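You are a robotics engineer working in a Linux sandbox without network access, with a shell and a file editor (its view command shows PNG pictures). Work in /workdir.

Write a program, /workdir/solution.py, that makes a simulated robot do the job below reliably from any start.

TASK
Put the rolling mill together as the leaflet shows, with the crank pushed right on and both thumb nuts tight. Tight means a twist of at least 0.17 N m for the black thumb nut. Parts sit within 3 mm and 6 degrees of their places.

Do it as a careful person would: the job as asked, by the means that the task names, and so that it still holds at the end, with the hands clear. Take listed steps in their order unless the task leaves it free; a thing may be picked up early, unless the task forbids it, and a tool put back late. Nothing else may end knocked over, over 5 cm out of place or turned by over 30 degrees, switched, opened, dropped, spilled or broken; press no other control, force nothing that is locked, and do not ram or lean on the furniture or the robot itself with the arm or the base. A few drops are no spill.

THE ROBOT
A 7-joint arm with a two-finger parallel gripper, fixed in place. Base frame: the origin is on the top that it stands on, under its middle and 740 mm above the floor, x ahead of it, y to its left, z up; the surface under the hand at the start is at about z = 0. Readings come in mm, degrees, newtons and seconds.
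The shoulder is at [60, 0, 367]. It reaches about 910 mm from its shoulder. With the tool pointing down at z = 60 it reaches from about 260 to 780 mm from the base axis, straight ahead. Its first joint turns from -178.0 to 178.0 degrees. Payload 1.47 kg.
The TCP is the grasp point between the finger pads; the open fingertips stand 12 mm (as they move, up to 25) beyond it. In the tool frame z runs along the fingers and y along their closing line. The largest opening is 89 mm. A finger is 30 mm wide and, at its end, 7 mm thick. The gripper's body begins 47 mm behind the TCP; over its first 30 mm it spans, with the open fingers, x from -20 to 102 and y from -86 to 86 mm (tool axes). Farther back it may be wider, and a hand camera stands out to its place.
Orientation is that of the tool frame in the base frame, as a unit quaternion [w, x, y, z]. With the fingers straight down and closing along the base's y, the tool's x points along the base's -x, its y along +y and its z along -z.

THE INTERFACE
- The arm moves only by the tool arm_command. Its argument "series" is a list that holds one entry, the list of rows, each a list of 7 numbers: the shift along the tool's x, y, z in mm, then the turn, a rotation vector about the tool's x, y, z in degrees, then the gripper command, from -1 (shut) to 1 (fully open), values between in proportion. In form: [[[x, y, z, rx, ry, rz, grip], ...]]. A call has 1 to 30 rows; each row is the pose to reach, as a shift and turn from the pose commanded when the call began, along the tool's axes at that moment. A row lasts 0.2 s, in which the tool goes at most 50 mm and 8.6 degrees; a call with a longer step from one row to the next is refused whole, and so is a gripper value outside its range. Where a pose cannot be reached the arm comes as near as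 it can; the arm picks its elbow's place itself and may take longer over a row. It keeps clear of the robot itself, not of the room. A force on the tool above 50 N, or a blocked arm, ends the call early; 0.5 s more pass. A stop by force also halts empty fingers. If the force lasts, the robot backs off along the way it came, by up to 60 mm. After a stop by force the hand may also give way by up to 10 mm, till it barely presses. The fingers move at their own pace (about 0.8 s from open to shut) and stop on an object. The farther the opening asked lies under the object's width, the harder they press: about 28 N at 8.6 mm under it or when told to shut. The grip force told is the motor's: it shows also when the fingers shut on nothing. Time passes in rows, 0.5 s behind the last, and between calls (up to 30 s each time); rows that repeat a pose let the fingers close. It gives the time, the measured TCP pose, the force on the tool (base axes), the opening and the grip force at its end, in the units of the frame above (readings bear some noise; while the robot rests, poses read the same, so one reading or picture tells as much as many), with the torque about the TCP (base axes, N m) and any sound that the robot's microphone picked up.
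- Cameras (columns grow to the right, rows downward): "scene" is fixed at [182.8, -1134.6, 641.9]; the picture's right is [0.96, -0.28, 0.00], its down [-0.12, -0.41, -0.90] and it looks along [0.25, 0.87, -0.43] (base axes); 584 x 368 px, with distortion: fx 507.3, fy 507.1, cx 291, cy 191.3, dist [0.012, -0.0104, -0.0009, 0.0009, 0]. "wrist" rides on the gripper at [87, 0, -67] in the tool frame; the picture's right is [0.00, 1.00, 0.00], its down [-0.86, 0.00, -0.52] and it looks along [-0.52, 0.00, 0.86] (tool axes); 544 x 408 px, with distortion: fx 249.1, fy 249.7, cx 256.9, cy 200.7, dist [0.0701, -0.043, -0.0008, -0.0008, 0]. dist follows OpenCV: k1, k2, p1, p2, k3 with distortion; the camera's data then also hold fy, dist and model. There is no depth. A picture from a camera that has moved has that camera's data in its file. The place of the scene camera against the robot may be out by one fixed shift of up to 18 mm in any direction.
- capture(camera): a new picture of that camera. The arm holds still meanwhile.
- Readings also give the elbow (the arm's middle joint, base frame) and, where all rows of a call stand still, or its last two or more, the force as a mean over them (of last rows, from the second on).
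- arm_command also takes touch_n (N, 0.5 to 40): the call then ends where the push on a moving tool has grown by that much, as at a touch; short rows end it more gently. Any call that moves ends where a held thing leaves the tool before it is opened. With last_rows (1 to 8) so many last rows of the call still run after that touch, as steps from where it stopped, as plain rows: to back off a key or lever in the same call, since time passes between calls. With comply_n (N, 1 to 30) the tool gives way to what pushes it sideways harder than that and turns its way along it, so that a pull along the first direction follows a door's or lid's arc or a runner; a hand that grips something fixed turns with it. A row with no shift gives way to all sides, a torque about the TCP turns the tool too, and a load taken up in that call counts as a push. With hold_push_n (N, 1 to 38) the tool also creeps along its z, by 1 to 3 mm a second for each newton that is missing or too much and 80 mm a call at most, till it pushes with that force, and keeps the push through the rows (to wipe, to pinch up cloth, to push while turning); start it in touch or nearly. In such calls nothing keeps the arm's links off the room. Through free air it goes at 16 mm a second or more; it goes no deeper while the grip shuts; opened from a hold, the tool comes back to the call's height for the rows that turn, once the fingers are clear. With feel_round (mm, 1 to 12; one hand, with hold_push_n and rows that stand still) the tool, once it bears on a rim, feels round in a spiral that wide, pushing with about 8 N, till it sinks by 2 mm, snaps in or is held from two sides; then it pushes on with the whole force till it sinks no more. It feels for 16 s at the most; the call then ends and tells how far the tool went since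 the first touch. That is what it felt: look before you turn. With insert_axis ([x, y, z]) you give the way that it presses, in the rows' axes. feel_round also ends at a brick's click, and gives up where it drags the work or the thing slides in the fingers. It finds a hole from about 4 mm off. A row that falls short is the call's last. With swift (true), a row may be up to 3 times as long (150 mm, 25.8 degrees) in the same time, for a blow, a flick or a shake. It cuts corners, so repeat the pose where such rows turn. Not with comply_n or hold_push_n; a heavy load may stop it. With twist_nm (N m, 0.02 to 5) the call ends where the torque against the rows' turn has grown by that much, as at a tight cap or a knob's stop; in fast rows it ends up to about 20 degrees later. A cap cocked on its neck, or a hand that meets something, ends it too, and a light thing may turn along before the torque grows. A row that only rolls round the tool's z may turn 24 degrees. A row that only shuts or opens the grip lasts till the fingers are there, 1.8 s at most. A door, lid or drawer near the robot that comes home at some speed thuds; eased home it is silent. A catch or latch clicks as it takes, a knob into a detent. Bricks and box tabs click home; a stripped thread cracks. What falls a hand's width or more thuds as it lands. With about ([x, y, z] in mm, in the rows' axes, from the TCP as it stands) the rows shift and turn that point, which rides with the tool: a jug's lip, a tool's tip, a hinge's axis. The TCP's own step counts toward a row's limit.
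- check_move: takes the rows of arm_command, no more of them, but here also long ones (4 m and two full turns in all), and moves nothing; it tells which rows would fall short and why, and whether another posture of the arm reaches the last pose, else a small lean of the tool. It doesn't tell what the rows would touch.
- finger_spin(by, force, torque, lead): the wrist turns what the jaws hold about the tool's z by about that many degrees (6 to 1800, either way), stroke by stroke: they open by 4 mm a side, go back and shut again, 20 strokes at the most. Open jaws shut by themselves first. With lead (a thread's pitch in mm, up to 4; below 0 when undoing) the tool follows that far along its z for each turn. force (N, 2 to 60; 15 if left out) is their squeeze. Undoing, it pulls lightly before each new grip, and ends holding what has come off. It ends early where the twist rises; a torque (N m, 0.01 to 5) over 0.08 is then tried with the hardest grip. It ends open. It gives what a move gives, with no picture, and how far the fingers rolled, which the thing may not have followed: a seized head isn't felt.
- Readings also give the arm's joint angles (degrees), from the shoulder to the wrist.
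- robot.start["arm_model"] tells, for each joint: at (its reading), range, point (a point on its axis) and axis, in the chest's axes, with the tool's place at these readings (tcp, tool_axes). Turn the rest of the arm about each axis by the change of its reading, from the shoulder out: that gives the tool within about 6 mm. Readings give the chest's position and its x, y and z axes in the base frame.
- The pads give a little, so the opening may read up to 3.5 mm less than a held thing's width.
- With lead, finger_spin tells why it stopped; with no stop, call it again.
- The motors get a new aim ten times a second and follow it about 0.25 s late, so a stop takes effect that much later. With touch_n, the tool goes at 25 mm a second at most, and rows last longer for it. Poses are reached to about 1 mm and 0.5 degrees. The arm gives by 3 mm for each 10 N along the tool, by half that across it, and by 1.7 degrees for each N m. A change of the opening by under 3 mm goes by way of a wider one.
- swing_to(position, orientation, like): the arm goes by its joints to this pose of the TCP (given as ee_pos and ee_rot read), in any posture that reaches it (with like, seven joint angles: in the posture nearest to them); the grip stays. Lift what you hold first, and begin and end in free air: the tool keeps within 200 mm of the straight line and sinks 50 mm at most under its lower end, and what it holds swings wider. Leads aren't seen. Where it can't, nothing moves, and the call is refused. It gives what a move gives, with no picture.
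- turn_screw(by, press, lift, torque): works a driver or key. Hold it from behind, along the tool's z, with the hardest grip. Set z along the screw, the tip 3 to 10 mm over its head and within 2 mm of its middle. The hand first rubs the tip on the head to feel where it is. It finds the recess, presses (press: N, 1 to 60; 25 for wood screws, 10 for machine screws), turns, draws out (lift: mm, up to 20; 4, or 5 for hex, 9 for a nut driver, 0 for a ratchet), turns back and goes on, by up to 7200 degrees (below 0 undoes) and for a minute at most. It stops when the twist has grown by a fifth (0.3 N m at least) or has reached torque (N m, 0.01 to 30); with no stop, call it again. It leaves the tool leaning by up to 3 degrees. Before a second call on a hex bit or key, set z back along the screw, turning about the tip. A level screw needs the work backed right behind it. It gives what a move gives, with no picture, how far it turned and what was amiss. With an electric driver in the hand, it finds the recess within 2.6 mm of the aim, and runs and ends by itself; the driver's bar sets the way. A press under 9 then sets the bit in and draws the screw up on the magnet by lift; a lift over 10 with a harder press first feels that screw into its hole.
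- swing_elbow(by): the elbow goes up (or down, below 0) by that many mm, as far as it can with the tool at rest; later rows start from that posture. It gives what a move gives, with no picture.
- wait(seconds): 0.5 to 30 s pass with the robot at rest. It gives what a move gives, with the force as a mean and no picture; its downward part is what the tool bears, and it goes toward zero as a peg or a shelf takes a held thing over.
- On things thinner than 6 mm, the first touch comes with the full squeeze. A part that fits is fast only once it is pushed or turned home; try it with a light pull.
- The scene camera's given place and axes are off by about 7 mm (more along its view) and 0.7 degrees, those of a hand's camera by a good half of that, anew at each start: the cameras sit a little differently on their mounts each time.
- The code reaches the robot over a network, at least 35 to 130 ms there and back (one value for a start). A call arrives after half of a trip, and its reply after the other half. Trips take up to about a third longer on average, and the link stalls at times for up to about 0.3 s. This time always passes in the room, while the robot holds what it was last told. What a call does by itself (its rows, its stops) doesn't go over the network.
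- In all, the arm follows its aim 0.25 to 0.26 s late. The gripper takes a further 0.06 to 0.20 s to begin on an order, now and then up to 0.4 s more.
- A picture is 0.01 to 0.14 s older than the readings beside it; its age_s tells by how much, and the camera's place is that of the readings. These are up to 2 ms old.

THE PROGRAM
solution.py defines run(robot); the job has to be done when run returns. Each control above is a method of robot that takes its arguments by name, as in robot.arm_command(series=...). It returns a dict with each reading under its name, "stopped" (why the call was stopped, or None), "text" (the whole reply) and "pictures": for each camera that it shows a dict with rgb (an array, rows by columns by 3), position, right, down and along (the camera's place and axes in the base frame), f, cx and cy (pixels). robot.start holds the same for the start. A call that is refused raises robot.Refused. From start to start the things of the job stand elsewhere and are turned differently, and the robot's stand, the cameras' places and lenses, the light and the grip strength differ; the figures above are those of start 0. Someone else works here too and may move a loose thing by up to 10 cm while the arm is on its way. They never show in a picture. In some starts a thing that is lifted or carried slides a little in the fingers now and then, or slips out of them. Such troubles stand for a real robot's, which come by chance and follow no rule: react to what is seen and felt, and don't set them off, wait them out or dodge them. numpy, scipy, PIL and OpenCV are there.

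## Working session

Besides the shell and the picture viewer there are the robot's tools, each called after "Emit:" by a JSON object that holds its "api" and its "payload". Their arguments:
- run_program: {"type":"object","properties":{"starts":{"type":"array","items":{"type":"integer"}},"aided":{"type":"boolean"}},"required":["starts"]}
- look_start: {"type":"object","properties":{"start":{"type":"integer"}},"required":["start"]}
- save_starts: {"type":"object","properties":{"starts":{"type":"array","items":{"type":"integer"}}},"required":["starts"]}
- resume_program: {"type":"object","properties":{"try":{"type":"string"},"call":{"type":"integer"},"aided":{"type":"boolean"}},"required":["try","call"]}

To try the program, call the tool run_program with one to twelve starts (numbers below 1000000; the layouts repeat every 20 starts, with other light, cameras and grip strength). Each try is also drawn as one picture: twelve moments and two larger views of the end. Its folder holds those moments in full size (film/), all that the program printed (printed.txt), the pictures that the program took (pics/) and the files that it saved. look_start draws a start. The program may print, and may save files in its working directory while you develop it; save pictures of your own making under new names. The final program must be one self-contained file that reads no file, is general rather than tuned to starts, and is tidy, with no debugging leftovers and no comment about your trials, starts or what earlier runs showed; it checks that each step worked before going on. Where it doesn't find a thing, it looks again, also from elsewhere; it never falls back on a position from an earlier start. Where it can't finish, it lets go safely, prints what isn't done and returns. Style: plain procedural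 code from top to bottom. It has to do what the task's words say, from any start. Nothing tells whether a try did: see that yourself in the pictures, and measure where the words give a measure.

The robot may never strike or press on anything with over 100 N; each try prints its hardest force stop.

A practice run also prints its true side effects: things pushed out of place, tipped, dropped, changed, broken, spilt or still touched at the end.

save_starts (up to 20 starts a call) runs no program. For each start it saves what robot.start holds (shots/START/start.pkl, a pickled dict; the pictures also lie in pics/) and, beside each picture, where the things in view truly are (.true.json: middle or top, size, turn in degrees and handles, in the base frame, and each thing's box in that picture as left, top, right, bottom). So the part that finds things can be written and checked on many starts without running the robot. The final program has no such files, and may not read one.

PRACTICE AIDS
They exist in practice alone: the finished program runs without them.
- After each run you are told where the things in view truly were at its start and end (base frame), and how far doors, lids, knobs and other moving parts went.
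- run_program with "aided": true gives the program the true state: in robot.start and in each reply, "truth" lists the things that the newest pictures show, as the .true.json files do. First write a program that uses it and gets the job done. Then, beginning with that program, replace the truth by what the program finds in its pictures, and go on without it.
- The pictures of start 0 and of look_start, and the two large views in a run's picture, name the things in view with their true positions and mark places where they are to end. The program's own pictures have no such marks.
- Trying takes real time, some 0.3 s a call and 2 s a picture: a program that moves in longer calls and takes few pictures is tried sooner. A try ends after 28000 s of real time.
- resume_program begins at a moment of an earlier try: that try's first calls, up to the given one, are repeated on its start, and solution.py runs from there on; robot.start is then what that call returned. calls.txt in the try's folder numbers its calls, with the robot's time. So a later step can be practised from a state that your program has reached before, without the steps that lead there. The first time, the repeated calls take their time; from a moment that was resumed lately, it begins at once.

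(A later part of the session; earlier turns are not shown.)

```bash
cd /workdir && ls && cat my/pieces && ls my && wc -l src/*
```

```text
__pycache__
my
pics
runs
shots
solution.py
src
start0
src/a_head.py src/b_solid.py src/c_parts.py src/d_sight.py src/d_match.py src/d_find.py src/e_arm.py src/f_look.py src/g_plan.py src/h_work.py src/i_job.py
P5.pkl
P5b.pkl
ba.py
brief.sh
build.sh
c1.py
c2.py
c3.py
c4.py
c5.py
c6.py
col.sh
d5.py
d6.py
d_frame.py
d_parts.py
dev.py
devhooks.py
e1.py
e2.py
e3.py
e4.py
e5.py
ed1.py
ed2.py
ed3.py
ed4.py
ed5.py
ed6.py
ed7.py
ed8.py
ed9.py
el.py
fake.json
final.py
fitdim.py
fixeasel.py
g1.py
g2.py
g3.py
g4.py
geo.py
h1.py
h2.py
h3.py
h4.py
i13.py
i13b.py
i13c.py
i13d.py
i13e.py
i_exp.py
jt.py
k1.py
k2.py
k3.py
k4.py
l1.py
layouts.txt
lint.py
load.py
m_collect.py
m_exp.py
m_exp2.py
m_mech.py
m_survey.py
m_swing.py
mc.py
mc2.py
mc2_1.txt
mc2_2.txt
meas.py
mem.txt
mlib.py
mock.py
mont.py
mont0.png
mont1.png
mont2.png
notes.py
o1.txt
p1.py
p2.py
p3.pkl
p3.py
p4.py
pieces
q.py
r1.py
r2.py
res73.pkl
scene.py
show.py
sp.py
src_v1
sub.py
summ.py
summ2.py
t.png
t2.png
t3.png
t4.png
t_ik.py
tj.py
tr.py
v1.py
v2.py
v3.py
v4.py
v5.py
v6.py
v7.py
v9.py
w1.py
w10.py
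w11.py
w2.py
w3.py
w4.py
w5.py
w6.py
w7.py
w8.py
w9.py
x1.py
y1.py
y2.py
y3.py
y4.py
y5.py
y6.py
y7.py
    63 src/a_head.py
   120 src/b_solid.py
   109 src/c_parts.py
   240 src/d_find.py
   200 src/d_match.py
    78 src/d_sight.py
   258 src/e_arm.py
    55 src/f_look.py
   157 src/g_plan.py
   258 src/h_work.py
   480 src/i_job.py
  2018 total
[ctx3 07:10] planner: batch sifting, self-collision filter in make_choice, release up to 20 deg short of a rest (short_of). MC nearly all OK.
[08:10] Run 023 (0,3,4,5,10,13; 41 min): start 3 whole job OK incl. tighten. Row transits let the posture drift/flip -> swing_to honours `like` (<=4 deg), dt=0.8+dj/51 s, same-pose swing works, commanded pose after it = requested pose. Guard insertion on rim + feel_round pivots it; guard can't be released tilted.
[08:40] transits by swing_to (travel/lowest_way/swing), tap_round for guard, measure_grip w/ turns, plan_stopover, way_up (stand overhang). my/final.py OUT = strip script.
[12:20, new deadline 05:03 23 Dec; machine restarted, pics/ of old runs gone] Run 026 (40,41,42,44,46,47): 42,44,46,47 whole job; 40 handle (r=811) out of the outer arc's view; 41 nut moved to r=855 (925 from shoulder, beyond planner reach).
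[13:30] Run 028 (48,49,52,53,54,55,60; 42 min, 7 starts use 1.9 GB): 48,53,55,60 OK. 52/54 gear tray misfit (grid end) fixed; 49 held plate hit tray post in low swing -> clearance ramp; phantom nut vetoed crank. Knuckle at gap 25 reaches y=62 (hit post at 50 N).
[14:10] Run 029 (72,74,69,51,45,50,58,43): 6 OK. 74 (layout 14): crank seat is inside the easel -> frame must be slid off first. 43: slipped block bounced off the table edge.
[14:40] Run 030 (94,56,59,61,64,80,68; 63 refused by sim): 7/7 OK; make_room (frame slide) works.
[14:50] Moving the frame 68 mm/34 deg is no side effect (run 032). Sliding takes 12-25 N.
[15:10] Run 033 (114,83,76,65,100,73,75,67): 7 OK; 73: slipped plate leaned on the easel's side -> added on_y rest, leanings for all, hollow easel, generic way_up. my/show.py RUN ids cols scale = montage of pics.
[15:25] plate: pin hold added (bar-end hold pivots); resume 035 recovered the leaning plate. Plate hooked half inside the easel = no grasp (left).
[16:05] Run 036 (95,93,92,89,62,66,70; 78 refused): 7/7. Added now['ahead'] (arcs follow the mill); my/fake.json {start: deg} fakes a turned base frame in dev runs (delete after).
```

```bash
cd /workdir && cat src/a_head.py src/e_arm.py
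```

```text
"""Put the rolling mill together as its leaflet shows.

Lengths are in mm and angles in degrees. A pose is a 4x4 matrix. Every part is
a small model of convex solids; its pose is measured by laying the model's
edges over pictures of the hand camera.
"""
import functools
import itertools

import cv2
import numpy as np
from scipy import ndimage
from scipy.spatial import ConvexHull, KDTree
from scipy.spatial.transform import Rotation


# ---------------------------------------------------------------- geometry

X, Y, Z = np.eye(3)
inverse = np.linalg.inv


def unit(v):
    v = np.asarray(v, float)
    return v / (np.linalg.norm(v, axis=-1, keepdims=True) + 1e-12)


def shift(x=0.0, y=0.0, z=0.0):
    pose = np.eye(4)
    pose[:3, 3] = x, y, z
    return pose


def turn(vector):
    pose = np.eye(4)
    pose[:3, :3] = Rotation.from_rotvec(vector, degrees=True).as_matrix()
    return pose


def carry(pose, points):
    return np.asarray(points, float) @ pose[:3, :3].T + pose[:3, 3]


def turn_of(pose):
    return Rotation.from_matrix(pose[:3, :3]).as_rotvec(degrees=True)


def yaw_of(pose):
    return np.degrees(np.arctan2(pose[1, 0], pose[0, 0]))


def angle_between(a, b):
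    return np.degrees(np.arccos(np.clip(unit(a) @ unit(b), -1, 1)))


def part_of(step, share):
    return shift(*step[:3, 3] * share) @ turn(turn_of(step) * share)


def differ(a, b):
    """Distance and angle between two poses."""
    return np.linalg.norm(a[:3, 3] - b[:3, 3]), np.linalg.norm(turn_of(inverse(a) @ b))


# --------------------------------------------------------------------- arm

class Trouble(Exception):
    """A step could not be done as planned."""


awkward = []


def balk(tool, why):
    """Give a move up, and mark the tool's pose as one to shun."""
    awkward.append(tool)
    raise Trouble(why)


def shunned(tools):
    """A cost for tool poses like those that have given trouble."""
    costs = np.zeros(tools.shape[:-2])
    for tool in awkward:
        near = np.linalg.norm(tools[..., :3, 3] - tool[:3, 3], axis=-1) < STAND_OFF + 25
        costs += 4 * (near & (np.sum(tools[..., :3, :3] * tool[:3, :3], (-2, -1)) > 2.85))
    return costs


def reading(reply):
    """Keep what a reply tells about the arm."""
    w, x, y, z = reply["ee_rot"]
    tool = shift(*reply["ee_pos"] - now["bias"])
    tool[:3, :3] = Rotation.from_quat([x, y, z, w]).as_matrix()
    now.update(tool=tool, gap=reply["finger_gap"], joints=np.array(reply["joint angles"], float), elbow=reply["elbow"],
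               force=np.array(reply.get("mean force", reply["ft_force"]), float), stopped=reply["stopped"])
    now["thuds"] += "thud" in reply["text"]
    return reply


def arm_poses(joints):
    """For rows of joint angles: the tool's poses, and each joint's point and axis."""
    arm = now["arm"]
    chain = np.tile(now["chest"], (len(joints), 1, 1))
    points, axes = [], []
    for i, (point, axis) in enumerate(zip(np.array(arm["point"]), unit(arm["axis"]))):
        points.append(chain[:, :3, :3] @ point + chain[:, :3, 3])
        axes.append(chain[:, :3, :3] @ axis)
        link = np.tile(np.eye(4), (len(joints), 1, 1))
        link[:, :3, :3] = Rotation.from_rotvec(np.outer(joints[:, i] - arm["at"][i], axis), degrees=True).as_matrix()
        link[:, :3, 3] = point - link[:, :3, :3] @ point
        chain = chain @ link
    tool = shift(*arm["tcp"])
    tool[:3, :3] = np.transpose(arm["tool_axes"])
    return chain @ tool, np.stack(points, 1), np.stack(axes, 1)


def postures(poses, seed=None):
    """Joint angles for tool poses, with the elbow up, and whether each is reached with room to spare."""
    poses = np.asarray(poses)
    low, high = np.transpose(now["arm"]["range"]) + np.array([[8, 5, 110, 29, 60, 25, 7], [-8, -5, -110, -4, -60, -25, -7]])
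    if seed is None:
        wrist = poses[:, :3, 3] - 247 * poses[:, :3, 2] - now["shoulder"]
        bearing = np.degrees(np.arctan2(wrist[:, 1], wrist[:, 0]))
        joints = np.tile([0.0, 15, 0, 110, 0, 55, 0], (len(poses), 1))
        joints[:, 0] = bearing
        facing = np.degrees(np.arctan2(poses[:, 1, 0] + poses[:, 0, 1], poses[:, 0, 0] - poses[:, 1, 1]))
        joints[:, 6] = (bearing - facing + 180) % 360 - 180
    else:
        joints = np.array(np.broadcast_to(seed, (len(poses), 7)))
    for _ in range(24):
        joints = np.clip(joints, low, high)
        tools, points, axes = arm_poses(joints)
        twist = Rotation.from_matrix(poses[:, :3, :3] @ tools[:, :3, :3].transpose(0, 2, 1)).as_rotvec()
        miss = np.c_[poses[:, :3, 3] - tools[:, :3, 3], 250 * twist]
        if np.abs(miss).max() < 0.2:
            break
        rates = np.concatenate([np.cross(axes, tools[:, None, :3, 3] - points), 250 * axes], 2)
        stiffness = np.where((joints <= low) | (joints >= high), 1e3, [1, 1, 8, 1, 1, 1, 1]) * 60.0
        normal = rates @ rates.transpose(0, 2, 1) + stiffness[:, :, None] * np.eye(7)
        step = np.degrees(np.linalg.solve(normal, rates @ miss[:, :, None])[:, :, 0])
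        joints = joints + step / np.maximum(1, np.abs(step).max(1, keepdims=True) / 25)
    return np.clip(joints, low, high), np.abs(miss).max(1) < 1.5


def posture_at(pose):
    return postures([pose])[0][0]


def room(poses, joints, gap, others, held=None, most=25.0):
    """For each tool pose, how far arm, hand and held part stay from the table and other things, up to a limit."""
    poses = np.asarray(poses)
    bodies = [(hand_model(round(gap)), poses)] + ([(MODELS[held["kind"]], poses @ held["grip"])] if held else [])
    least = np.full(len(poses), float(most))
    for model, at in bodies:
        least = np.minimum(least, (at[:, 2, :3] @ model["corners"].T).min(1) + at[:, 2, 3])
        for thing in others:
            least = np.minimum(least, distances(model, at, MODELS[thing["kind"]], thing["pose"], float(most)))
    if joints is None:
        return least
    _, points, axes = arm_poses(joints)
    balls = [(poses[:, :3, 3] - back * poses[:, :3, 2], 48) for back in (200, 247)]
    balls += [(points[:, 4] - back * axes[:, 4], 62) for back in (0, 60, 120, 180, 240, 300)]
    for centres, radius in balls:
        least = np.minimum(least, centres[:, 2] - radius)
        for thing in others:
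            if thing["kind"] in ("frame", "easel", "guard", "stand"):
                least = np.minimum(least, -inside(thing, centres) - radius)
    return least


def between(a, b, pace=46.0, turning=8.0):
    """Poses on the straight way from a to b, a row apart."""
    step = inverse(a) @ b
    n = max(1, int(np.ceil(max(np.linalg.norm(step[:3, 3]) / pace, np.linalg.norm(turn_of(step)) / turning))))
    return [a @ part_of(step, k / n) for k in range(1, n + 1)]


def arrived(reply, aim):
    """Keep track of the arm after a move toward an aim. True if the move was not cut short."""
    reading(reply)
    slipped = now["held"] and abs(now["gap"] - now["held"]["gap"]) > 4
    whole = not (now["stopped"] or slipped or "out of reach" in reply["text"])
    now["aim"] = aim @ part_of(inverse(aim) @ now["tool"], 0.3) if whole and aim is not None else now["tool"]
    if slipped:
        raise Trouble("it slipped in the fingers or out of them")
    return whole


def follow(poses, opening=None, **options):
    """Send the tool through poses, one a row. True if it got to the last one."""
    if opening is not None:
        now["opening"] = opening
    grip = float(np.clip(2 * now["opening"] / FULL_OPENING - 1, -1, 1))
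    while poses:
        steps = [inverse(now["aim"]) @ pose for pose in poses[:30]]
        steps = list(itertools.takewhile(lambda step: np.linalg.norm(turn_of(step)) < 150, steps))
        rows = [[*map(float, step[:3, 3]), *map(float, turn_of(step)), grip] for step in steps]
        aim, poses = poses[len(steps) - 1], poses[len(steps):]
        if not arrived(now["robot"].arm_command(series=[rows], **options), None if "hold_push_n" in options else aim):
            return False
    return True


def through(poses, pace=46.0):
    """Send the tool from one pose straight to the next."""
    return follow([row for a, b in zip([now["aim"], *poses], poses) for row in between(a, b, pace)])


def straight(goal, opening=None, pace=46.0, **options):
    return follow(between(now["aim"], goal, pace), opening, **options)


def azimuth_of(point):
    return np.degrees(np.arctan2(*(point[:2] - now["shoulder"][:2])[::-1]))


def upright_tool(azimuth, radius, height, twist):
    """The tool pointing down; with no twist its camera is on the side away from the robot."""
    return shift(*now["shoulder"][:2], height) @ turn(Z * azimuth) @ shift(radius) @ turn(Z * twist) @ turn(X * 180)


def raised(pose, joints, height):
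    """A pose and its posture with the tool lifted to a height, straightened on the way and kept from the ends of its reach."""
    place, along, lift = pose[:3, 3], pose[:3, 2], height - pose[2, 3]
    if lift < 12:
        return pose, joints
    pose = shift(*place) @ turn(unit(np.cross(along, -Z)) * np.clip(lift / 4 - 10, 0, angle_between(along, -Z))) @ shift(*-place) @ pose
    out = (place - 247 * pose[:3, 2] - now["shoulder"]) * (1, 1, 0)
    move = unit(out) * np.clip(np.clip(np.linalg.norm(out), 290, 620) - np.linalg.norm(out), -lift * 0.8, lift / 2) + lift * Z
    joints = postures([shift(*move) @ pose], joints)[0]
    return arm_poses(joints)[0][0], joints[0]


def joint_way(first, last, pitch=2):
    return np.linspace(first, last, int(np.abs(last - first).max() / pitch) + 2)


SLOPES = [(130, 130), (130, 190), (130, 220), (130, 250), (160, 250), (190, 225), (190, 250)]


def lowest_way(goal, joints, gap):
    """The lowest free way to a pose: where its swing begins and where it ends, each with its posture.
    It may be as tight as its two ends are only near them."""
    start, first, held, ways = now["aim"], now["joints"], now["held"], []
    ends, wide = np.array([start, goal]), 20 + (MODELS[held["kind"]]["radius"] / 3 if held else 0)
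    tight = room(ends, np.array([first, joints]), gap, things, held, 20) - 1.5
    near = np.linalg.norm((goal - start)[:2, 3]) < 130
    slopes = [pair if start[2, 3] < goal[2, 3] else pair[::-1] for pair in SLOPES]
    for heights in [(0, 0)] * int(near) + slopes * bool(held) + [(height, height) for height in (190, 250, 320, 380, 440)]:
        up, over = raised(start, first, heights[0]), raised(goal, joints, heights[1])
        rise, across, fall = between(start, up[0], 22, 4), joint_way(up[1], over[1]), between(over[0], goal, 22, 4)
        poses = np.vstack([rise, arm_poses(across)[0], fall])
        way = np.vstack([np.linspace(first, up[1], len(rise)), across, np.linspace(over[1], joints, len(fall))])
        rooms = room(poses, way, gap, things, held, wide + 1)
        needs = np.minimum(wide, (tight + 0.2 * np.linalg.norm(poses[:, None, :2, 3] - ends[:, :2, 3], axis=2)).min(1))
        sag = ends[:, 2, 3].min() - poses[:, 2, 3].min()
        if rooms.min() >= min(*tight, 4):
            ways.append((min((rooms - needs).min(), 4 - sag / 4), up, over))
        if ways and ways[-1][0] >= 0:
            break
    if not ways:
        balk(goal, "no free way")
    return max(ways, key=lambda way: way[0])[1:]


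def swing(goal, joints):
    """Go to a pose by the joints, in legs so short that each stays near a straight line. True if nothing stopped the arm."""
    for legs in range(int(np.abs(joints - now["joints"]).max() / 150) + 1, 8):
        way = np.linspace(now["joints"], joints, 8 * legs + 1)
        poses = arm_poses(way)[0]
        places = poses[:, :3, 3]
        off = places[:-1] - np.vstack([np.linspace(a, b, 8, endpoint=False) for a, b in zip(places[::8], places[8::8])])
        if np.linalg.norm(off, axis=1).max() < 150 and off[:, 2].min() > -35:
            break
    for leg, posture in zip(np.reshape([*poses[1:-1], goal], (-1, 8, 4, 4)), way[8::8]):
        pose = leg[-1]
        x, y, z, w = Rotation.from_matrix(pose[:3, :3]).as_quat()
        was = now["joints"]  #dev
        try:
            reply = now["robot"].swing_to(position=(pose[:3, 3] + now["bias"]).tolist(), orientation=[w, x, y, z], like=posture.tolist())
            there = arrived(reply, pose)
        except now["robot"].Refused:
            log("  REFUSED", now["joints"].round(), posture.round(), sys.exc_info()[1])  #dev
            there = through(leg)
        finally:  #dev
            if np.abs(now["joints"] - posture).max() > 10: log("  SWUNG", was.round(), posture.round(), now["joints"].round(), now["stopped"])  #dev
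        if not there:
            return False
    return True


def travel(goal, joints, opening=None):
    """Take the tool to a pose and the arm to a posture: straight up, across by the joints, and straight down."""
    opening = now["opening"] if opening is None else opening
    for _ in range(3):
        up, over = lowest_way(goal, joints, now["gap"] if now["held"] else opening)
        risen = up[0] is now["aim"] and opening == now["opening"] or straight(up[0], opening)
        if not risen and (now["stopped"] or not swing(*up)):
            balk(goal, f"stopped on the way: {now['stopped']}")
        if np.abs(up[1] - now["joints"]).max() < 10:
            break
    if not swing(*over) or over[0] is not goal and not straight(goal) and now["stopped"]:
        balk(goal, f"stopped on the way: {now['stopped']}")
    if differ(now["tool"], goal)[0] > 4:
        log("LATE", np.round(differ(now["tool"], goal), 1), now["joints"].round(), joints.round())  #dev
        swing(goal, joints)
    if differ(now["tool"], goal)[0] > 6:
        log("SHORT", np.round(differ(now["tool"], goal), 1), now["joints"].round(), joints.round())  #dev
        now["aim"] = now["tool"]
        balk(goal, "the arm falls short")
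    if np.abs(now["joints"] - joints).max() > 15: log("  DRIFT", joints.round(), now["joints"].round())  #dev


def begin(robot):
    """Note the arm's build and where it stands."""
    chest = shift(*robot.start["chest position"])
    chest[:3, :3] = np.transpose(robot.start["chest axes"])
    arm = robot.start["arm_model"]
    now.update(robot=robot, arm=arm, chest=chest, shoulder=carry(chest, arm["point"][0]), opening=FULL_OPENING, held=None, retreat=[], thuds=0)
    reading(robot.start)
    now["aim"] = now["tool"]
```

```bash
cd /workdir && cat src/f_look.py src/i_job.py
```

```text
# ----------------------------------------------------------------- looking

def snap():
    """A new picture. The camera's place also shows the steady offset of the tool's readings."""
    picture = make_picture(now["robot"].capture(camera="wrist")["pictures"]["wrist"], now["gap"])
    tool = picture["told"] @ inverse(LENS_ON_TOOL)
    now["bias"] = now["bias"] + 0.15 * (now["tool"] - tool)[:3, 3]
    now["tool"] = tool
    return picture


ARCS = [(370, -90, range(-72, 79, 25)), (580, 90, range(80, -71, -15))]


def sweep(radius, twist, azimuths):
    """Pictures of the table from an arc that passes above the leaflet."""
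    pictures = []
    for azimuth in azimuths:
        pose = upright_tool(now["ahead"] + azimuth, radius, 322, twist)
        travel(pose, posture_at(pose))
        pictures.append(snap())
    return pictures


def look_at(target, distance, earlier=(), apart=70):
    """Take a picture of a place from near by, from another side than the earlier pictures."""
    outward, screens = azimuth_of(target), [t for t in things if np.linalg.norm(centre_of(t) - target) > 12]
    around = target + 14 * np.vstack([np.eye(3), -np.eye(3)[:2]])
    poses, costs = [], []
    for bearing, slant, far in itertools.product(range(-150, 151, 30), (31.1, 47, -28), (1, 1.35)):
        lens = shift(*target) @ turn(Z * (outward + bearing)) @ turn(Y * (180 + slant)) @ turn(Z * -90) @ shift(z=-distance * far)
        sides = [angle_between((eye_of(p) - target)[:2], (lens[:3, 3] - target)[:2]) for p in earlier]
        poses.append(lens @ inverse(LENS_ON_TOOL))
        costs.append(differ(poses[-1], now["aim"])[1] / 40 + 6 * (far - 1) + {31.1: 0, 47: 1.5, -28: 2}[slant]
                     + max(0, apart - min(sides, default=apart)) / 8 + 2 * screened(around, lens[:3, 3], screens).sum())
    joints, reached = postures(poses)
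    reached &= np.abs(joints[:, 0] - now["ahead"]) < 92
    costs = np.array(costs) + np.abs(joints[:, 6] - now["joints"][6]) / 100 + shunned(np.array(poses))
    costs += np.maximum(np.abs(joints[:, 3] - 100) - 50, 0) / 5
    gap = now["gap"] if now["held"] else FULL_OPENING
    for k in np.flatnonzero(reached)[np.argsort(costs[reached])]:
        if room(poses[k][None], joints[k][None], gap, things, now["held"])[0] > 18:
            travel(poses[k], joints[k], None if now["held"] else gap)
            return snap()
    raise Trouble("no free view")


def views_of(place, count, distance, apart):
    """Pictures of a place from several sides."""
    views = []
    for _ in range(count):
        views.append(look_at(place, distance, views, apart))
    return views


# --------------------------------------------------------------- the steps

def make_step(kind, x, y, z, mouth):
    """A part's seat in the frame's axes, the way that leads clear of it, and how far out on that way it first meets its guide."""
    rise = 162 - z - MODELS[kind]["corners"][:, 2].min()
    way = [X * 36, X * 36 + Z * rise / 2, X * 36 + Z * rise] if kind == "crank" else [Z * rise * share for share in (0.25, 0.5, 1)]
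    return dict(kind=kind, place=shift(x, y, z), way=way, mouth=mouth)


NUT_TRAVEL = 6
STEPS = [make_step("bearing", -40, 0, 50, 76), make_step("bearing", 40, 0, 50, 76), make_step("long roller", 0, 0, 66, 28),
         make_step("bearing", -40, 0, 81, 45), make_step("bearing", 40, 0, 81, 45), make_step("grooved roller", 0, 0, 97, 28),
         make_step("pressure block", -40, 0, 112, 14), make_step("pressure block", 40, 0, 112, 14),
         make_step("guard", -62.9, 0, 12.2, 7), make_step("plate", 0, 0, 126, 22.4),
         make_step("nut", 40, 40, 136 + NUT_TRAVEL, 6.4), make_step("nut", -40, -40, 136 + NUT_TRAVEL, 6.4),
         make_step("gear", -40, 0, 136, 13.5), make_step("gear", 40, 0, 136, 13.5), make_step("handle", 0, 0, 136, 13.5),
         make_step("crank", 63.8, 0, 66, 28)]


def seat_of(step):
    return known("frame")["pose"] @ step["place"]


def way_of(step):
    return [known("frame")["pose"][:3, :3] @ shifted for shifted in step["way"]]


def seats(step, others, choice=None):
    return holds_at(step["kind"], like_poses(step["kind"], seat_of(step)), way_of(step), others, choice)


def sits(part, step, leeway=1):
    kind, pose, seat = part["kind"], part["pose"], seat_of(step)
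    if kind in ROUND:
        angle = angle_between(pose[:3, :3] @ ROUND[kind], seat[:3, :3] @ ROUND[kind])
    else:
        angle = min(differ(pose, like)[1] for like in like_poses(kind, seat))
    log(f"  sits {(inverse(seat) @ pose)[:3, 3].round(1)} {angle:.1f}") if differ(pose, seat)[0] < 30 else 0  #dev
    return differ(pose, seat)[0] < 2.7 * leeway and angle < 5.5 * leeway


def move_mill(change):
    for thing in things:
        if thing.get("seated"):
            thing["pose"] = change @ thing["pose"]


def sight_mill(picture, kind="frame"):
    """Follow the mill's small shifts by one of its big parts, if the picture shows enough of that."""
    anchor = known(kind)
    screens = screens_for(anchor)
    if outline(MODELS[kind], anchor["pose"], picture, 300, screens)[3] < 0.1:
        log("  mill out of view")  #dev
        return
    pose = refine(kind, anchor["pose"], [picture], ON_TABLE, (4, 2.5, 1.5, 1), screens, most=600)
    merit = agreement(kind, pose, [picture], screens, 0.15)
    log(f"  {kind} merit {merit:.2f} moved {(inverse(anchor['pose']) @ pose)[:2, 3].round(1)} {yaw_of(inverse(anchor['pose']) @ pose):.1f}")  #dev
    if merit < 0.33 or differ(pose, anchor["pose"])[0] > 6:
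        known("frame")["sure"] = False
        raise Trouble("the mill isn't where it was")
    if differ(pose, anchor["pose"])[0] < 3.5:
        pose = refine(kind, anchor["pose"], [picture], np.array([0.3, 0.3, 0, 0, 0, 0.2]), (3, 2, 1.5, 1), screens, most=600)
        log(f"   firm {(inverse(anchor['pose']) @ pose)[:2, 3].round(1)} {yaw_of(inverse(anchor['pose']) @ pose):.1f}")  #dev
    move_mill(pose @ inverse(anchor["pose"]))


def find_mill_again():
    frame = known("frame")
    views = views_of(centre_of(frame), 3, 340, 100)
    found = find_frame(views)
    starts = [frame["pose"]] + ([] if found is None else [found, found @ turn(Z * 180)])
    poses = [refine("frame", start, views, ON_TABLE, (5, 3, 2, 1.5, 1), most=600) for start in starts]
    merits = [agreement("frame", pose, views) - differ(pose, frame["pose"])[1] / 1500 for pose in poses]
    log("  mill again", np.round(merits, 2), [np.round(differ(pose, frame["pose"]), 1) for pose in poses])  #dev
    if max(merits) < 0.2:
        raise Trouble("the mill isn't to be seen")
    move_mill(poses[np.argmax(merits)] @ inverse(frame["pose"]))
    frame["sure"] = True


def clearance(kind, poses, others):
    return np.min([distances(MODELS[kind], np.array(poses), MODELS[t["kind"]], t["pose"]) for t in others], 0)


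def crank_fits(pose, margin):
    """Whether the crank could be put on a mill that stood in a pose."""
    step, fixtures = STEPS[-1], [thing for thing in fixed_things() if thing["kind"] != "frame"]
    mill = [dict(kind="frame", pose=pose)] + [dict(kind=other["kind"], pose=pose @ other["place"]) for other in STEPS[:-1]]
    seat, way = pose @ step["place"], [pose[:3, :3] @ shifted for shifted in step["way"]]
    return clearance("crank", [shift(*shifted) @ seat for shifted in way], fixtures).min() > margin and choose_grasp(
        holds_at("crank", [seat], way, fixtures + mill))


def plan_room():
    """A grasp on the bare frame, at its place and at a place close by where the crank has room; or None."""
    frame, middle = known("frame"), shift(*centre_of(known("frame")))
    moves = [turn(Z * heading) @ shift(far) @ turn(Z * (yaw - heading))
             for far in (30, 50, 65, 80) for yaw in (0, 15, -15, 30, -30, 45, -45) for heading in range(0, 360, 20)]
    tight = min(5, clearance("frame", [frame["pose"]], besides(frame))[0] - 1)
    for margin, move in itertools.product((18, 6), moves):
        way = [middle @ part_of(move, share) @ inverse(middle) @ frame["pose"] for share in (0.1, 0.3, 0.6, 1)]
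        if np.all(clearance("frame", way, besides(frame)) > (tight, tight, tight, 8)) and crank_fits(way[-1], margin):
            holds = choose_grasp(*[holds_at("frame", [pose], [], besides(frame)) for pose in (frame["pose"], way[-1])])
            if holds:
                return holds


def make_room():
    """Slide the bare frame a little way off if the crank could not be put on where it stands."""
    frame = known("frame")
    for _ in range(3):
        get_clear(STEPS[0])
        if crank_fits(frame["pose"], 0):
            return
        holds = plan_room()
        if not holds:
            break
        reach_for(frame, holds[0])
        set_fingers(0)
        log("  frame grasp", now["gap"], now["force"], np.round(differ(holds[0]["pose"], holds[1]["pose"])), now["robot"].calls)  #dev
        if abs(now["gap"] - holds[0]["width"]) < 4:
            straight(holds[1]["pose"] @ inverse(holds[1]["grip"]), pace=3, touch_n=40)
            move_mill(now["tool"] @ holds[0]["grip"] @ inverse(frame["pose"]))
        log("  frame slid", now["gap"], now["force"], now["stopped"])  #dev
        note("slid", snap())  #dev
        now["retreat"] = [now["aim"] @ shift(z=-back) for back in (10, 22, 40, STAND_OFF)]
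        set_fingers(holds[0]["opening"])
    raise Trouble("there is no room for the crank")


def locate(step):
    """A loose part for a step, with its pose well known; None if there is none to be found."""
    kind, arcs, leads = step["kind"], ARCS * 2, []
    for _ in range(30):
        loose = [thing for thing in loose_things() if thing["kind"] == kind]
        part = max(loose, key=lambda part: (bool(part.get("handled")), part["sure"], part["merit"]), default=None)
        if part and part["sure"]:
            return part
        if part:
            if not examine(part) and part["merit"] > 0.45:
                hunt(kind, centre_of(part))
        elif leads:
            things.append(leads.pop(0))
        elif arcs:
            leads = leads_for(kind, sweep(*arcs.pop(0)))
            log("  leads", kind, [(round(float(t["merit"]), 2), centre_of(t).round().tolist(), round(angle_between(t["pose"][:3, 2], Z))) for t in leads])  #dev


def short_of(kind, rest, pose):
    """Attitudes from which a part that now lies in a pose settles into a rest: that one, and some on the way there."""
    up = min((like[2, :3] for like in like_poses(kind, pose)), key=lambda up: angle_between(up, rest[2, :3]) - up[0])
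    return [rest @ turn(unit(np.cross(up, rest[2, :3])) * angle) for angle in (0, 10, 20)[:1 if kind in TOP_HEAVY else 3]]


def way_up(part):
    """The shifts that take a loose part clear of its place: straight up, or out from under the robot's stand or the leaflet."""
    def rooms(way, others):
        return clearance(part["kind"], [shift(*shifted) @ part["pose"] for shifted in way], others)

    overhangs = [known("stand"), dict(known("easel"), kind="leaflet")]
    if rooms([Z * 30, Z * 60, Z * 90], overhangs).min() > 12:
        return LIFT
    others = overhangs + [thing for thing in besides(part) if thing["kind"] != "easel"]
    outs = [carry(turn(Z * heading), X * 45) for heading in range(0, 360, 20)]
    ways = [[first, Z * 21 + out, Z * 60 + out] for out in outs for first in (Z * 20, Z * 6 + out / 3)]
    return max(ways, key=lambda way: rooms([way[0] / 2, *way], others) @ (4, 4, 2, 1))


def plan_stopover(part, lying, attitude, goals, dearest=np.inf):
    """A plan to lay a part on a free spot so that a second grasp takes it on to one of the goals; or None."""
    aside = set_downs(part, resting_poses(part, [attitude]))
    for _ in range(12):
        second = choose_grasp(aside, goals)
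        if not second or second[0]["cost"] > dearest:
            break
        first = choose_grasp(lying, set_downs(part, like_poses(part["kind"], second[0]["pose"]), lying["choice"]))
        if first:
            return part, first[0], [first[1]["pose"]]
        aside["costs"][:, second[0]["column"]] = aside["guesses"][:, second[0]["column"]] = np.inf


def plan_aside(part, lift):
    """A plan that takes a part to a free spot, as upright as may be, or such that it can be set upright next; or None."""
    kind, pose = part["kind"], part["pose"]
    lying, rough = holds_at(kind, like_poses(kind, pose), lift, besides(part)), holds_at(kind, [pose], lift, besides(part), rough_grasps(part))
    better = [set_downs(part, resting_poses(part, short_of(kind, rest, pose))) for rest in MODELS[kind]["rests"] if rest[2, 2] > pose[2, 2] + 0.3]
    for goals in better:
        holds = choose_grasp(lying, goals)
        if holds:
            return part, holds[0], [holds[1]["pose"]]
    for table in (lying, rough):
        plan = next(filter(None, (plan_stopover(part, table, pose, goals) for goals in better)), None)
        holds = plan or choose_grasp(table, set_downs(part, resting_poses(part, [pose]), table["choice"]))
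        if holds:
            return plan or (part, holds[0], [holds[1]["pose"]])


def plan_move(part, step):
    """What to pick up, by which hold, and where to put it down if no one grasp takes the part to its seat."""
    kind, others, lift = part["kind"], besides(part), way_up(part)
    if distances(MODELS[kind], part["pose"][None], MODELS["frame"], known("frame")["pose"])[0] < 6 and centre_of(part)[2] > 30:
        lift = way_of(step) if differ(part["pose"], seat_of(step))[0] < step["mouth"] else [Z * 20, Z * 50, Z * (185 - centre_of(part)[2])]
    lying, seated = holds_at(kind, like_poses(kind, part["pose"]), lift, others), seats(step, others)
    direct = choose_grasp(lying, seated)
    cost = direct[0]["cost"] if direct else np.inf
    plan = cost > 7 and plan_stopover(part, lying, np.eye(4), seated, cost - 3)
    plan = plan or ((part, direct[0], []) if direct else plan_aside(part, lift))
    neighbours = [t for t in loose_things() if t is not part and differ(t["pose"], part["pose"])[0] < 130]
    for neighbour in sorted(neighbours, key=lambda t: differ(t["pose"], part["pose"])[0]):
        plan = plan or plan_aside(neighbour, way_up(neighbour))
    if not plan:
        save("stuck")  #dev
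        part["sure"] = False
        doubts.append(dict(part))
        raise Trouble("no way to grasp it")
    return plan


def tap_round(goal, mouth):
    """Set a part down lightly at one spot after the other round its aim, till it sinks in. How far short of the goal it ends."""
    for k in range(32):
        x, y = np.sqrt(k) * 0.5 * np.cos(2.4 * k), np.sqrt(k) * 0.3 * np.sin(2.4 * k)
        aim = shift(*known("frame")["pose"][:3, :2] @ (x, y)) @ goal
        through([shift(z=max(0, mouth + 4 - (now["aim"] - aim)[2, 3])) @ now["aim"], shift(z=mouth + 4) @ aim], 20)
        short = feel_toward(aim, Z, [mouth, 0], 3, 10)
        log(f"  tap {x:.1f} {y:.1f} {short:.1f}")  #dev
        if short < mouth - 3.5:
            break
    return short


def set_in(step, goal):
    """Take the held part by feel along its guide. How far short of the goal it ends."""
    outward = unit(way_of(step)[0])
    corner = [shift(*way_of(step)[0]) @ goal] * (step["kind"] == "crank")
    now["retreat"] = [*corner, now["aim"]]
    through([*corner, shift(*outward * (step["mouth"] + 4)) @ goal], 20)
    if step["kind"] == "guard":
        return tap_round(goal, step["mouth"])
    base = now["force"]  #dev
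    short = feel_toward(goal, outward, [step["mouth"], 0], 8, 10)
    log(f"  insert off {(inverse(seat_of(step)) @ (now['tool'] - goal))[:3, 3].round(1)} {bool(now['stopped'])} force {((now['force'] - base) @ seat_of(step)[:3, :3]).round(1)} gap {now['gap']}")  #dev
    for _ in range(3):
        if short > 2:
            follow([now["aim"]] * 2, hold_push_n=12, feel_round=3, insert_axis=(-outward @ now["aim"][:3, :3]).tolist())
            short = (now["tool"] - goal)[:3, 3] @ outward
            log("  feel:", now["stopped"], (inverse(seat_of(step)) @ (now['tool'] - goal))[:3, 3].round(1), ((now['force'] - base) @ seat_of(step)[:3, :3]).round(1), now["text"].count("heard") and now["text"].split("heard")[1])  #dev
            note("feel", snap())  #dev
    return short


def check_seat(part, step, felt_home):
    """Look whether a part that was let go sits; where it was felt to, a rougher agreement will do."""
    kind, seat, picture, screens = part["kind"], part["pose"], snap(), screens_for(part)
    note("after", picture)  #dev
    play = np.r_[1 + 4 * (step["way"][0] != 0), 3, 3, 3]
    pose = refine(kind, seat, [picture], play, screens=screens, axes=seat_of(step)[:3, :3])
    merit = agreement(kind, pose, [picture], screens, 0.2)
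    log(f"  after merit {merit:.2f} {felt_home}")  #dev
    part["sure"] = merit > (0.4 if felt_home else 0.55) and sits(dict(part, pose=pose), step)
    if not part["sure"]:
        found = examine(part) or hunt(kind, centre_of(part))
        if felt_home and (not found or sits(found, step, 2)):
            things[:] = besides(found) + [dict(part, sure=True)]


def insert(step, hold):
    """Bring the held part over its seat, set it in, and look whether it sits."""
    part, like = now["held"], inverse(seat_of(step)) @ hold["pose"]
    travel(shift(*hold["way"][-1]) @ hold["pose"] @ inverse(part["grip"]), hold["clear_posture"])
    picture = snap()
    note("hover", picture)  #dev
    if not measure_grip(picture):
        part["tries"] = np.inf
        raise Trouble("it doesn't sit in the fingers as it did")
    part["tries"] += 1
    sight_mill(picture, "plate" if step["kind"] in ("gear", "handle") else "frame")
    short = set_in(step, seat_of(step) @ like @ inverse(part["grip"]))
    if short > min(5, step["mouth"] - 3) or short < -7:
        raise Trouble("it won't go in")
    thuds = now["thuds"]
    let_go(hold)
    part["pose"] = seat_of(step) @ like
    check_seat(part, step, -4 < short < 2 and thuds == now["thuds"])


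def get_clear(step):
    """After a trouble: draw back, and look for what was dropped or moved."""
    part, place = now["held"], now["tool"][:3, 3]
    if part and abs(now["gap"] - part["gap"]) > 4:
        now["held"] = None
        set_fingers(0)
        part.update(gap=now["gap"], width=max(part["width"], round(now["gap"])), tries=np.inf)
        now["held"] = part if now["gap"] > 3 else None
    draw_back()
    if not known("frame")["sure"]:
        find_mill_again()
    if part and not now["held"]:
        hunt(step["kind"], place, [seat_of(step)])


def fit(step):
    """Get a part onto its seat, with new attempts where something goes wrong."""
    for _ in range(30):
        try:
            get_clear(step)
            if now["held"]:
                holds = now["held"]["tries"] < 2 and choose_grasp(seats(step, things, present_grasp()))
                if holds:
                    insert(step, holds[0])
                else:
                    put_down()
                continue
            part = locate(step)
            if not part:
                break
            if sits(part, step):
                part["seated"] = True
                return part
            part, hold, aside = plan_move(part, step)
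            log(f" {part['kind']} {'ROUGH ' * hold['rough']}aside={bool(aside)} cost {hold['cost']:.1f} lean {angle_between((hold['pose'] @ inverse(hold['grip']))[:3, 2], -Z):.0f} call {now['robot'].calls} t={now['clock']:.0f}")  #dev
            if not part["sure"]:
                examine(part)
                continue
            pick(part, hold)
            if aside:
                put_down(aside)
        except (Trouble, now["robot"].Refused) as trouble:
            print(f"{step['kind']}: {trouble}")
    raise Trouble(f"the {step['kind']} couldn't be fitted")


# The wrist is wound back beforehand, so that its strokes of half a turn stay clear of its stop.
SPIN_TWISTS = range(70, 131, 15)


def spin_nut(tool, loosen):
    """Come down round a nut and turn it till the twist is well over what is asked. True if it got there."""
    now["retreat"] = [now["aim"]]
    straight(tool @ shift(z=-20), pace=22)
    if feel_toward(tool, Z, [], 6, 0) > 2.5:
        raise Trouble("the fingers met something")
    for by in [-240] * loosen + [1800] * 3:
        reply = reading(now["robot"].finger_spin(by=by, force=15, torque=0.26 if by > 0 else 0.4, lead=float(np.sign(by))))
        now.update(aim=now["tool"], opening=now["gap"])
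        log("  spin", reply["clock"], (inverse(tool) @ now['tool'])[:3, 3].round(1), reply["fingers rolled"], reply["strokes"], reply["stopped"], now["text"].count("heard") and now["text"].split("heard")[1])  #dev
        if now["stopped"] and by > 0:
            break
    tight = "torque asked for" in (now["stopped"] or "")
    set_fingers(max(now["gap"], 36))
    now["retreat"] = [now["aim"] @ shift(z=-back) for back in (10, 22, 40, STAND_OFF)]
    draw_back()
    return tight


def tighten(nut, step):
    """Screw down a nut that has been set on its stud, and see that it bears on the plate."""
    spin, tight = one_grasp(shift(z=10.5) @ turn(X * 180) @ shift(z=4.5 - fingertip(25)), 25), False
    for _ in range(5):
        try:
            get_clear(step)
            outward = shift(*nut["pose"][:3, 3]) @ turn(Z * azimuth_of(nut["pose"][:3, 3]))
            holds = choose_grasp(holds_at("nut", [outward @ turn(Z * twist) for twist in SPIN_TWISTS], LIFT[:1], besides(nut), spin))
            if not holds:
                break
            tool = holds[0]["pose"] @ inverse(holds[0]["grip"])
            travel(tool @ shift(z=-STAND_OFF), holds[0]["back_posture"], holds[0]["opening"])
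            picture, screens, before = snap(), screens_for(nut), nut["pose"]
            note("nut", picture)  #dev
            sight_mill(picture)
            poses = [refine("nut", shift(z=-down) @ seat_of(step), [picture], np.r_[0, 0, 9, 0, 0, 0], screens=screens) for down in (0, 3, 6)]
            nut["pose"] = max(poses, key=lambda pose: agreement("nut", pose, [picture], screens))
            rise = (nut["pose"] - seat_of(step))[2, 3] + NUT_TRAVEL
            log(f"  nut rise {rise:.1f} merit {agreement('nut', nut['pose'], [picture], screens):.2f} tight {tight}")  #dev
            if tight and rise < 2.5:
                return
            tight = spin_nut(shift(*(nut["pose"] - before)[:3, 3]) @ tool, loosen=tight)
        except (Trouble, now["robot"].Refused) as trouble:
            print(f"nut: {trouble}")
    raise Trouble("a nut couldn't be tightened")


def take_stock(pictures):
    """Find the loose parts: first those that are plainly seen, then the rest between them."""
    for plainly in (True, False):
        for part in find_parts(pictures, list(filter(lacking, WANTED)), centre_of(known("frame")), 560):
            kind, pose = part["kind"], part["pose"]
            part["sure"] = part["merit"] > 0.52 and rested(kind, pose) is not None and (pose[2, 2] > 0.9 or "roller" in kind)
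            if lacking(kind) and (part["sure"] if plainly else part["merit"] > 0.33):
                things.append(part)


def survey():
    """Find the frame, the easel, the trays and the parts, and the camera's true seat on the hand."""
    del things[1:]
    straight(shift(z=max(0, 370 - now["aim"][2, 3])) @ now["aim"])
    pose = upright_tool(-35, 250, 350, 0)
    travel(pose, posture_at(pose))
    pictures = [snap()]
    now["white"] = white_of(pictures)
    for arc in ARCS:
        pictures += sweep(*arc)
        pose = find_frame(pictures)
        if pose is not None:
            break
    else:
        raise Trouble("the frame isn't to be found")
    frame = dict(kind="frame", pose=pose, seated=True, sure=True)
    off_side = azimuth_of(centre_of(frame)) - np.clip(azimuth_of(centre_of(frame)), 0, 60)
    if abs(off_side - now["ahead"]) > 12:
        now["ahead"] = off_side
        pictures += sweep(*ARCS[0])
    frame["pose"] = refine("frame", pose, best_views(pictures, centre_of(frame), 8), ON_TABLE, (4, 3, 2, 1.5), calibrate=True)
    things.append(frame)
    things.append(find_easel(pictures))
    pictures += views_of(centre_of(frame), 4, 260, 85)
    views = best_views(pictures, centre_of(frame), 10)
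    pose = max([frame["pose"], frame["pose"] @ turn(Z * 180)], key=lambda pose: agreement("frame", pose, views))
    frame["pose"] = refine("frame", pose, views, ON_TABLE, (4, 3, 2, 1.5, 1, 1), calibrate=True, most=600)
    log(f"frame {frame['pose'][:2, 3].round(1)} {yaw_of(frame['pose']):.1f} merit {agreement('frame', frame['pose'], views):.2f} easel {things[2]['merit']:.2f} mount {now['mount'][:3, 3].round(1)} {turn_of(now['mount']).round(2)} white {now['white'].round(2)}")  #dev
    if agreement("frame", frame["pose"], views) < 0.3:
        raise Trouble("the frame isn't clearly seen")
    places = list(plain_oblongs(pictures, 276, 250, 2))
    for place in sorted(places, key=lambda place: differ(place, now["tool"])[0]):
        pictures += views_of(place[:3, 3], 2, 330, 100)
    things.extend(find_trays(pictures, places))
    pickle.dump(dict(pictures=slim(pictures), things=slim(things), mount=now["mount"], white=now["white"]), open("survey.pkl", "wb"))  #dev
    take_stock(pictures)
    log("found", " ".join(f"{t['kind'][:4]} {t['merit']:.2f}{'' if t.get('sure', 1) else '?'}" for t in things[2:]))  #dev


def withdraw():
    """Put down what is still held, and raise the hand clear of everything."""
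    if now["held"] and now["gap"] < 3:
        now["held"] = None
    draw_back()
    if now["held"]:
        put_down()
    pose = upright_tool(azimuth_of(now["tool"][:3, 3]), 400, 360, 0)
    travel(pose, posture_at(pose), FULL_OPENING)


def insist(action):
    """Carry an action out, in up to three goes. True if it got done."""
    for _ in range(3):
        try:
            action()
            return True
        except (Trouble, now["robot"].Refused) as trouble:
            print(trouble)
    return False


def run(robot):
    first = dev_begin(robot)  #dev
    if first is None:  #dev
        first = 0 if insist(survey) else None  #dev
    left = STEPS[first:] if first is not None else list(STEPS)  #dev
    #final begin(robot)
    #final left = list(STEPS)
    try:
        if first is None:  #dev
        #final if not insist(survey):
            raise Trouble("the table couldn't be made out")
        if first == 0:  #dev
            insist(make_room)  #dev
        #final insist(make_room)
        while left:
            save(16 - len(left))  #dev
            part = fit(left[0])
            if part["kind"] == "nut" and os.path.exists("/workdir/my/nospin"): left.pop(0); continue  #dev
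            if part["kind"] == "nut":
                tighten(part, left[0])
            left.pop(0)
    except Trouble as trouble:
        print(f"Not done: {', '.join(step['kind'] for step in left)} ({trouble})")
    insist(withdraw)
    save("end")  #dev
```

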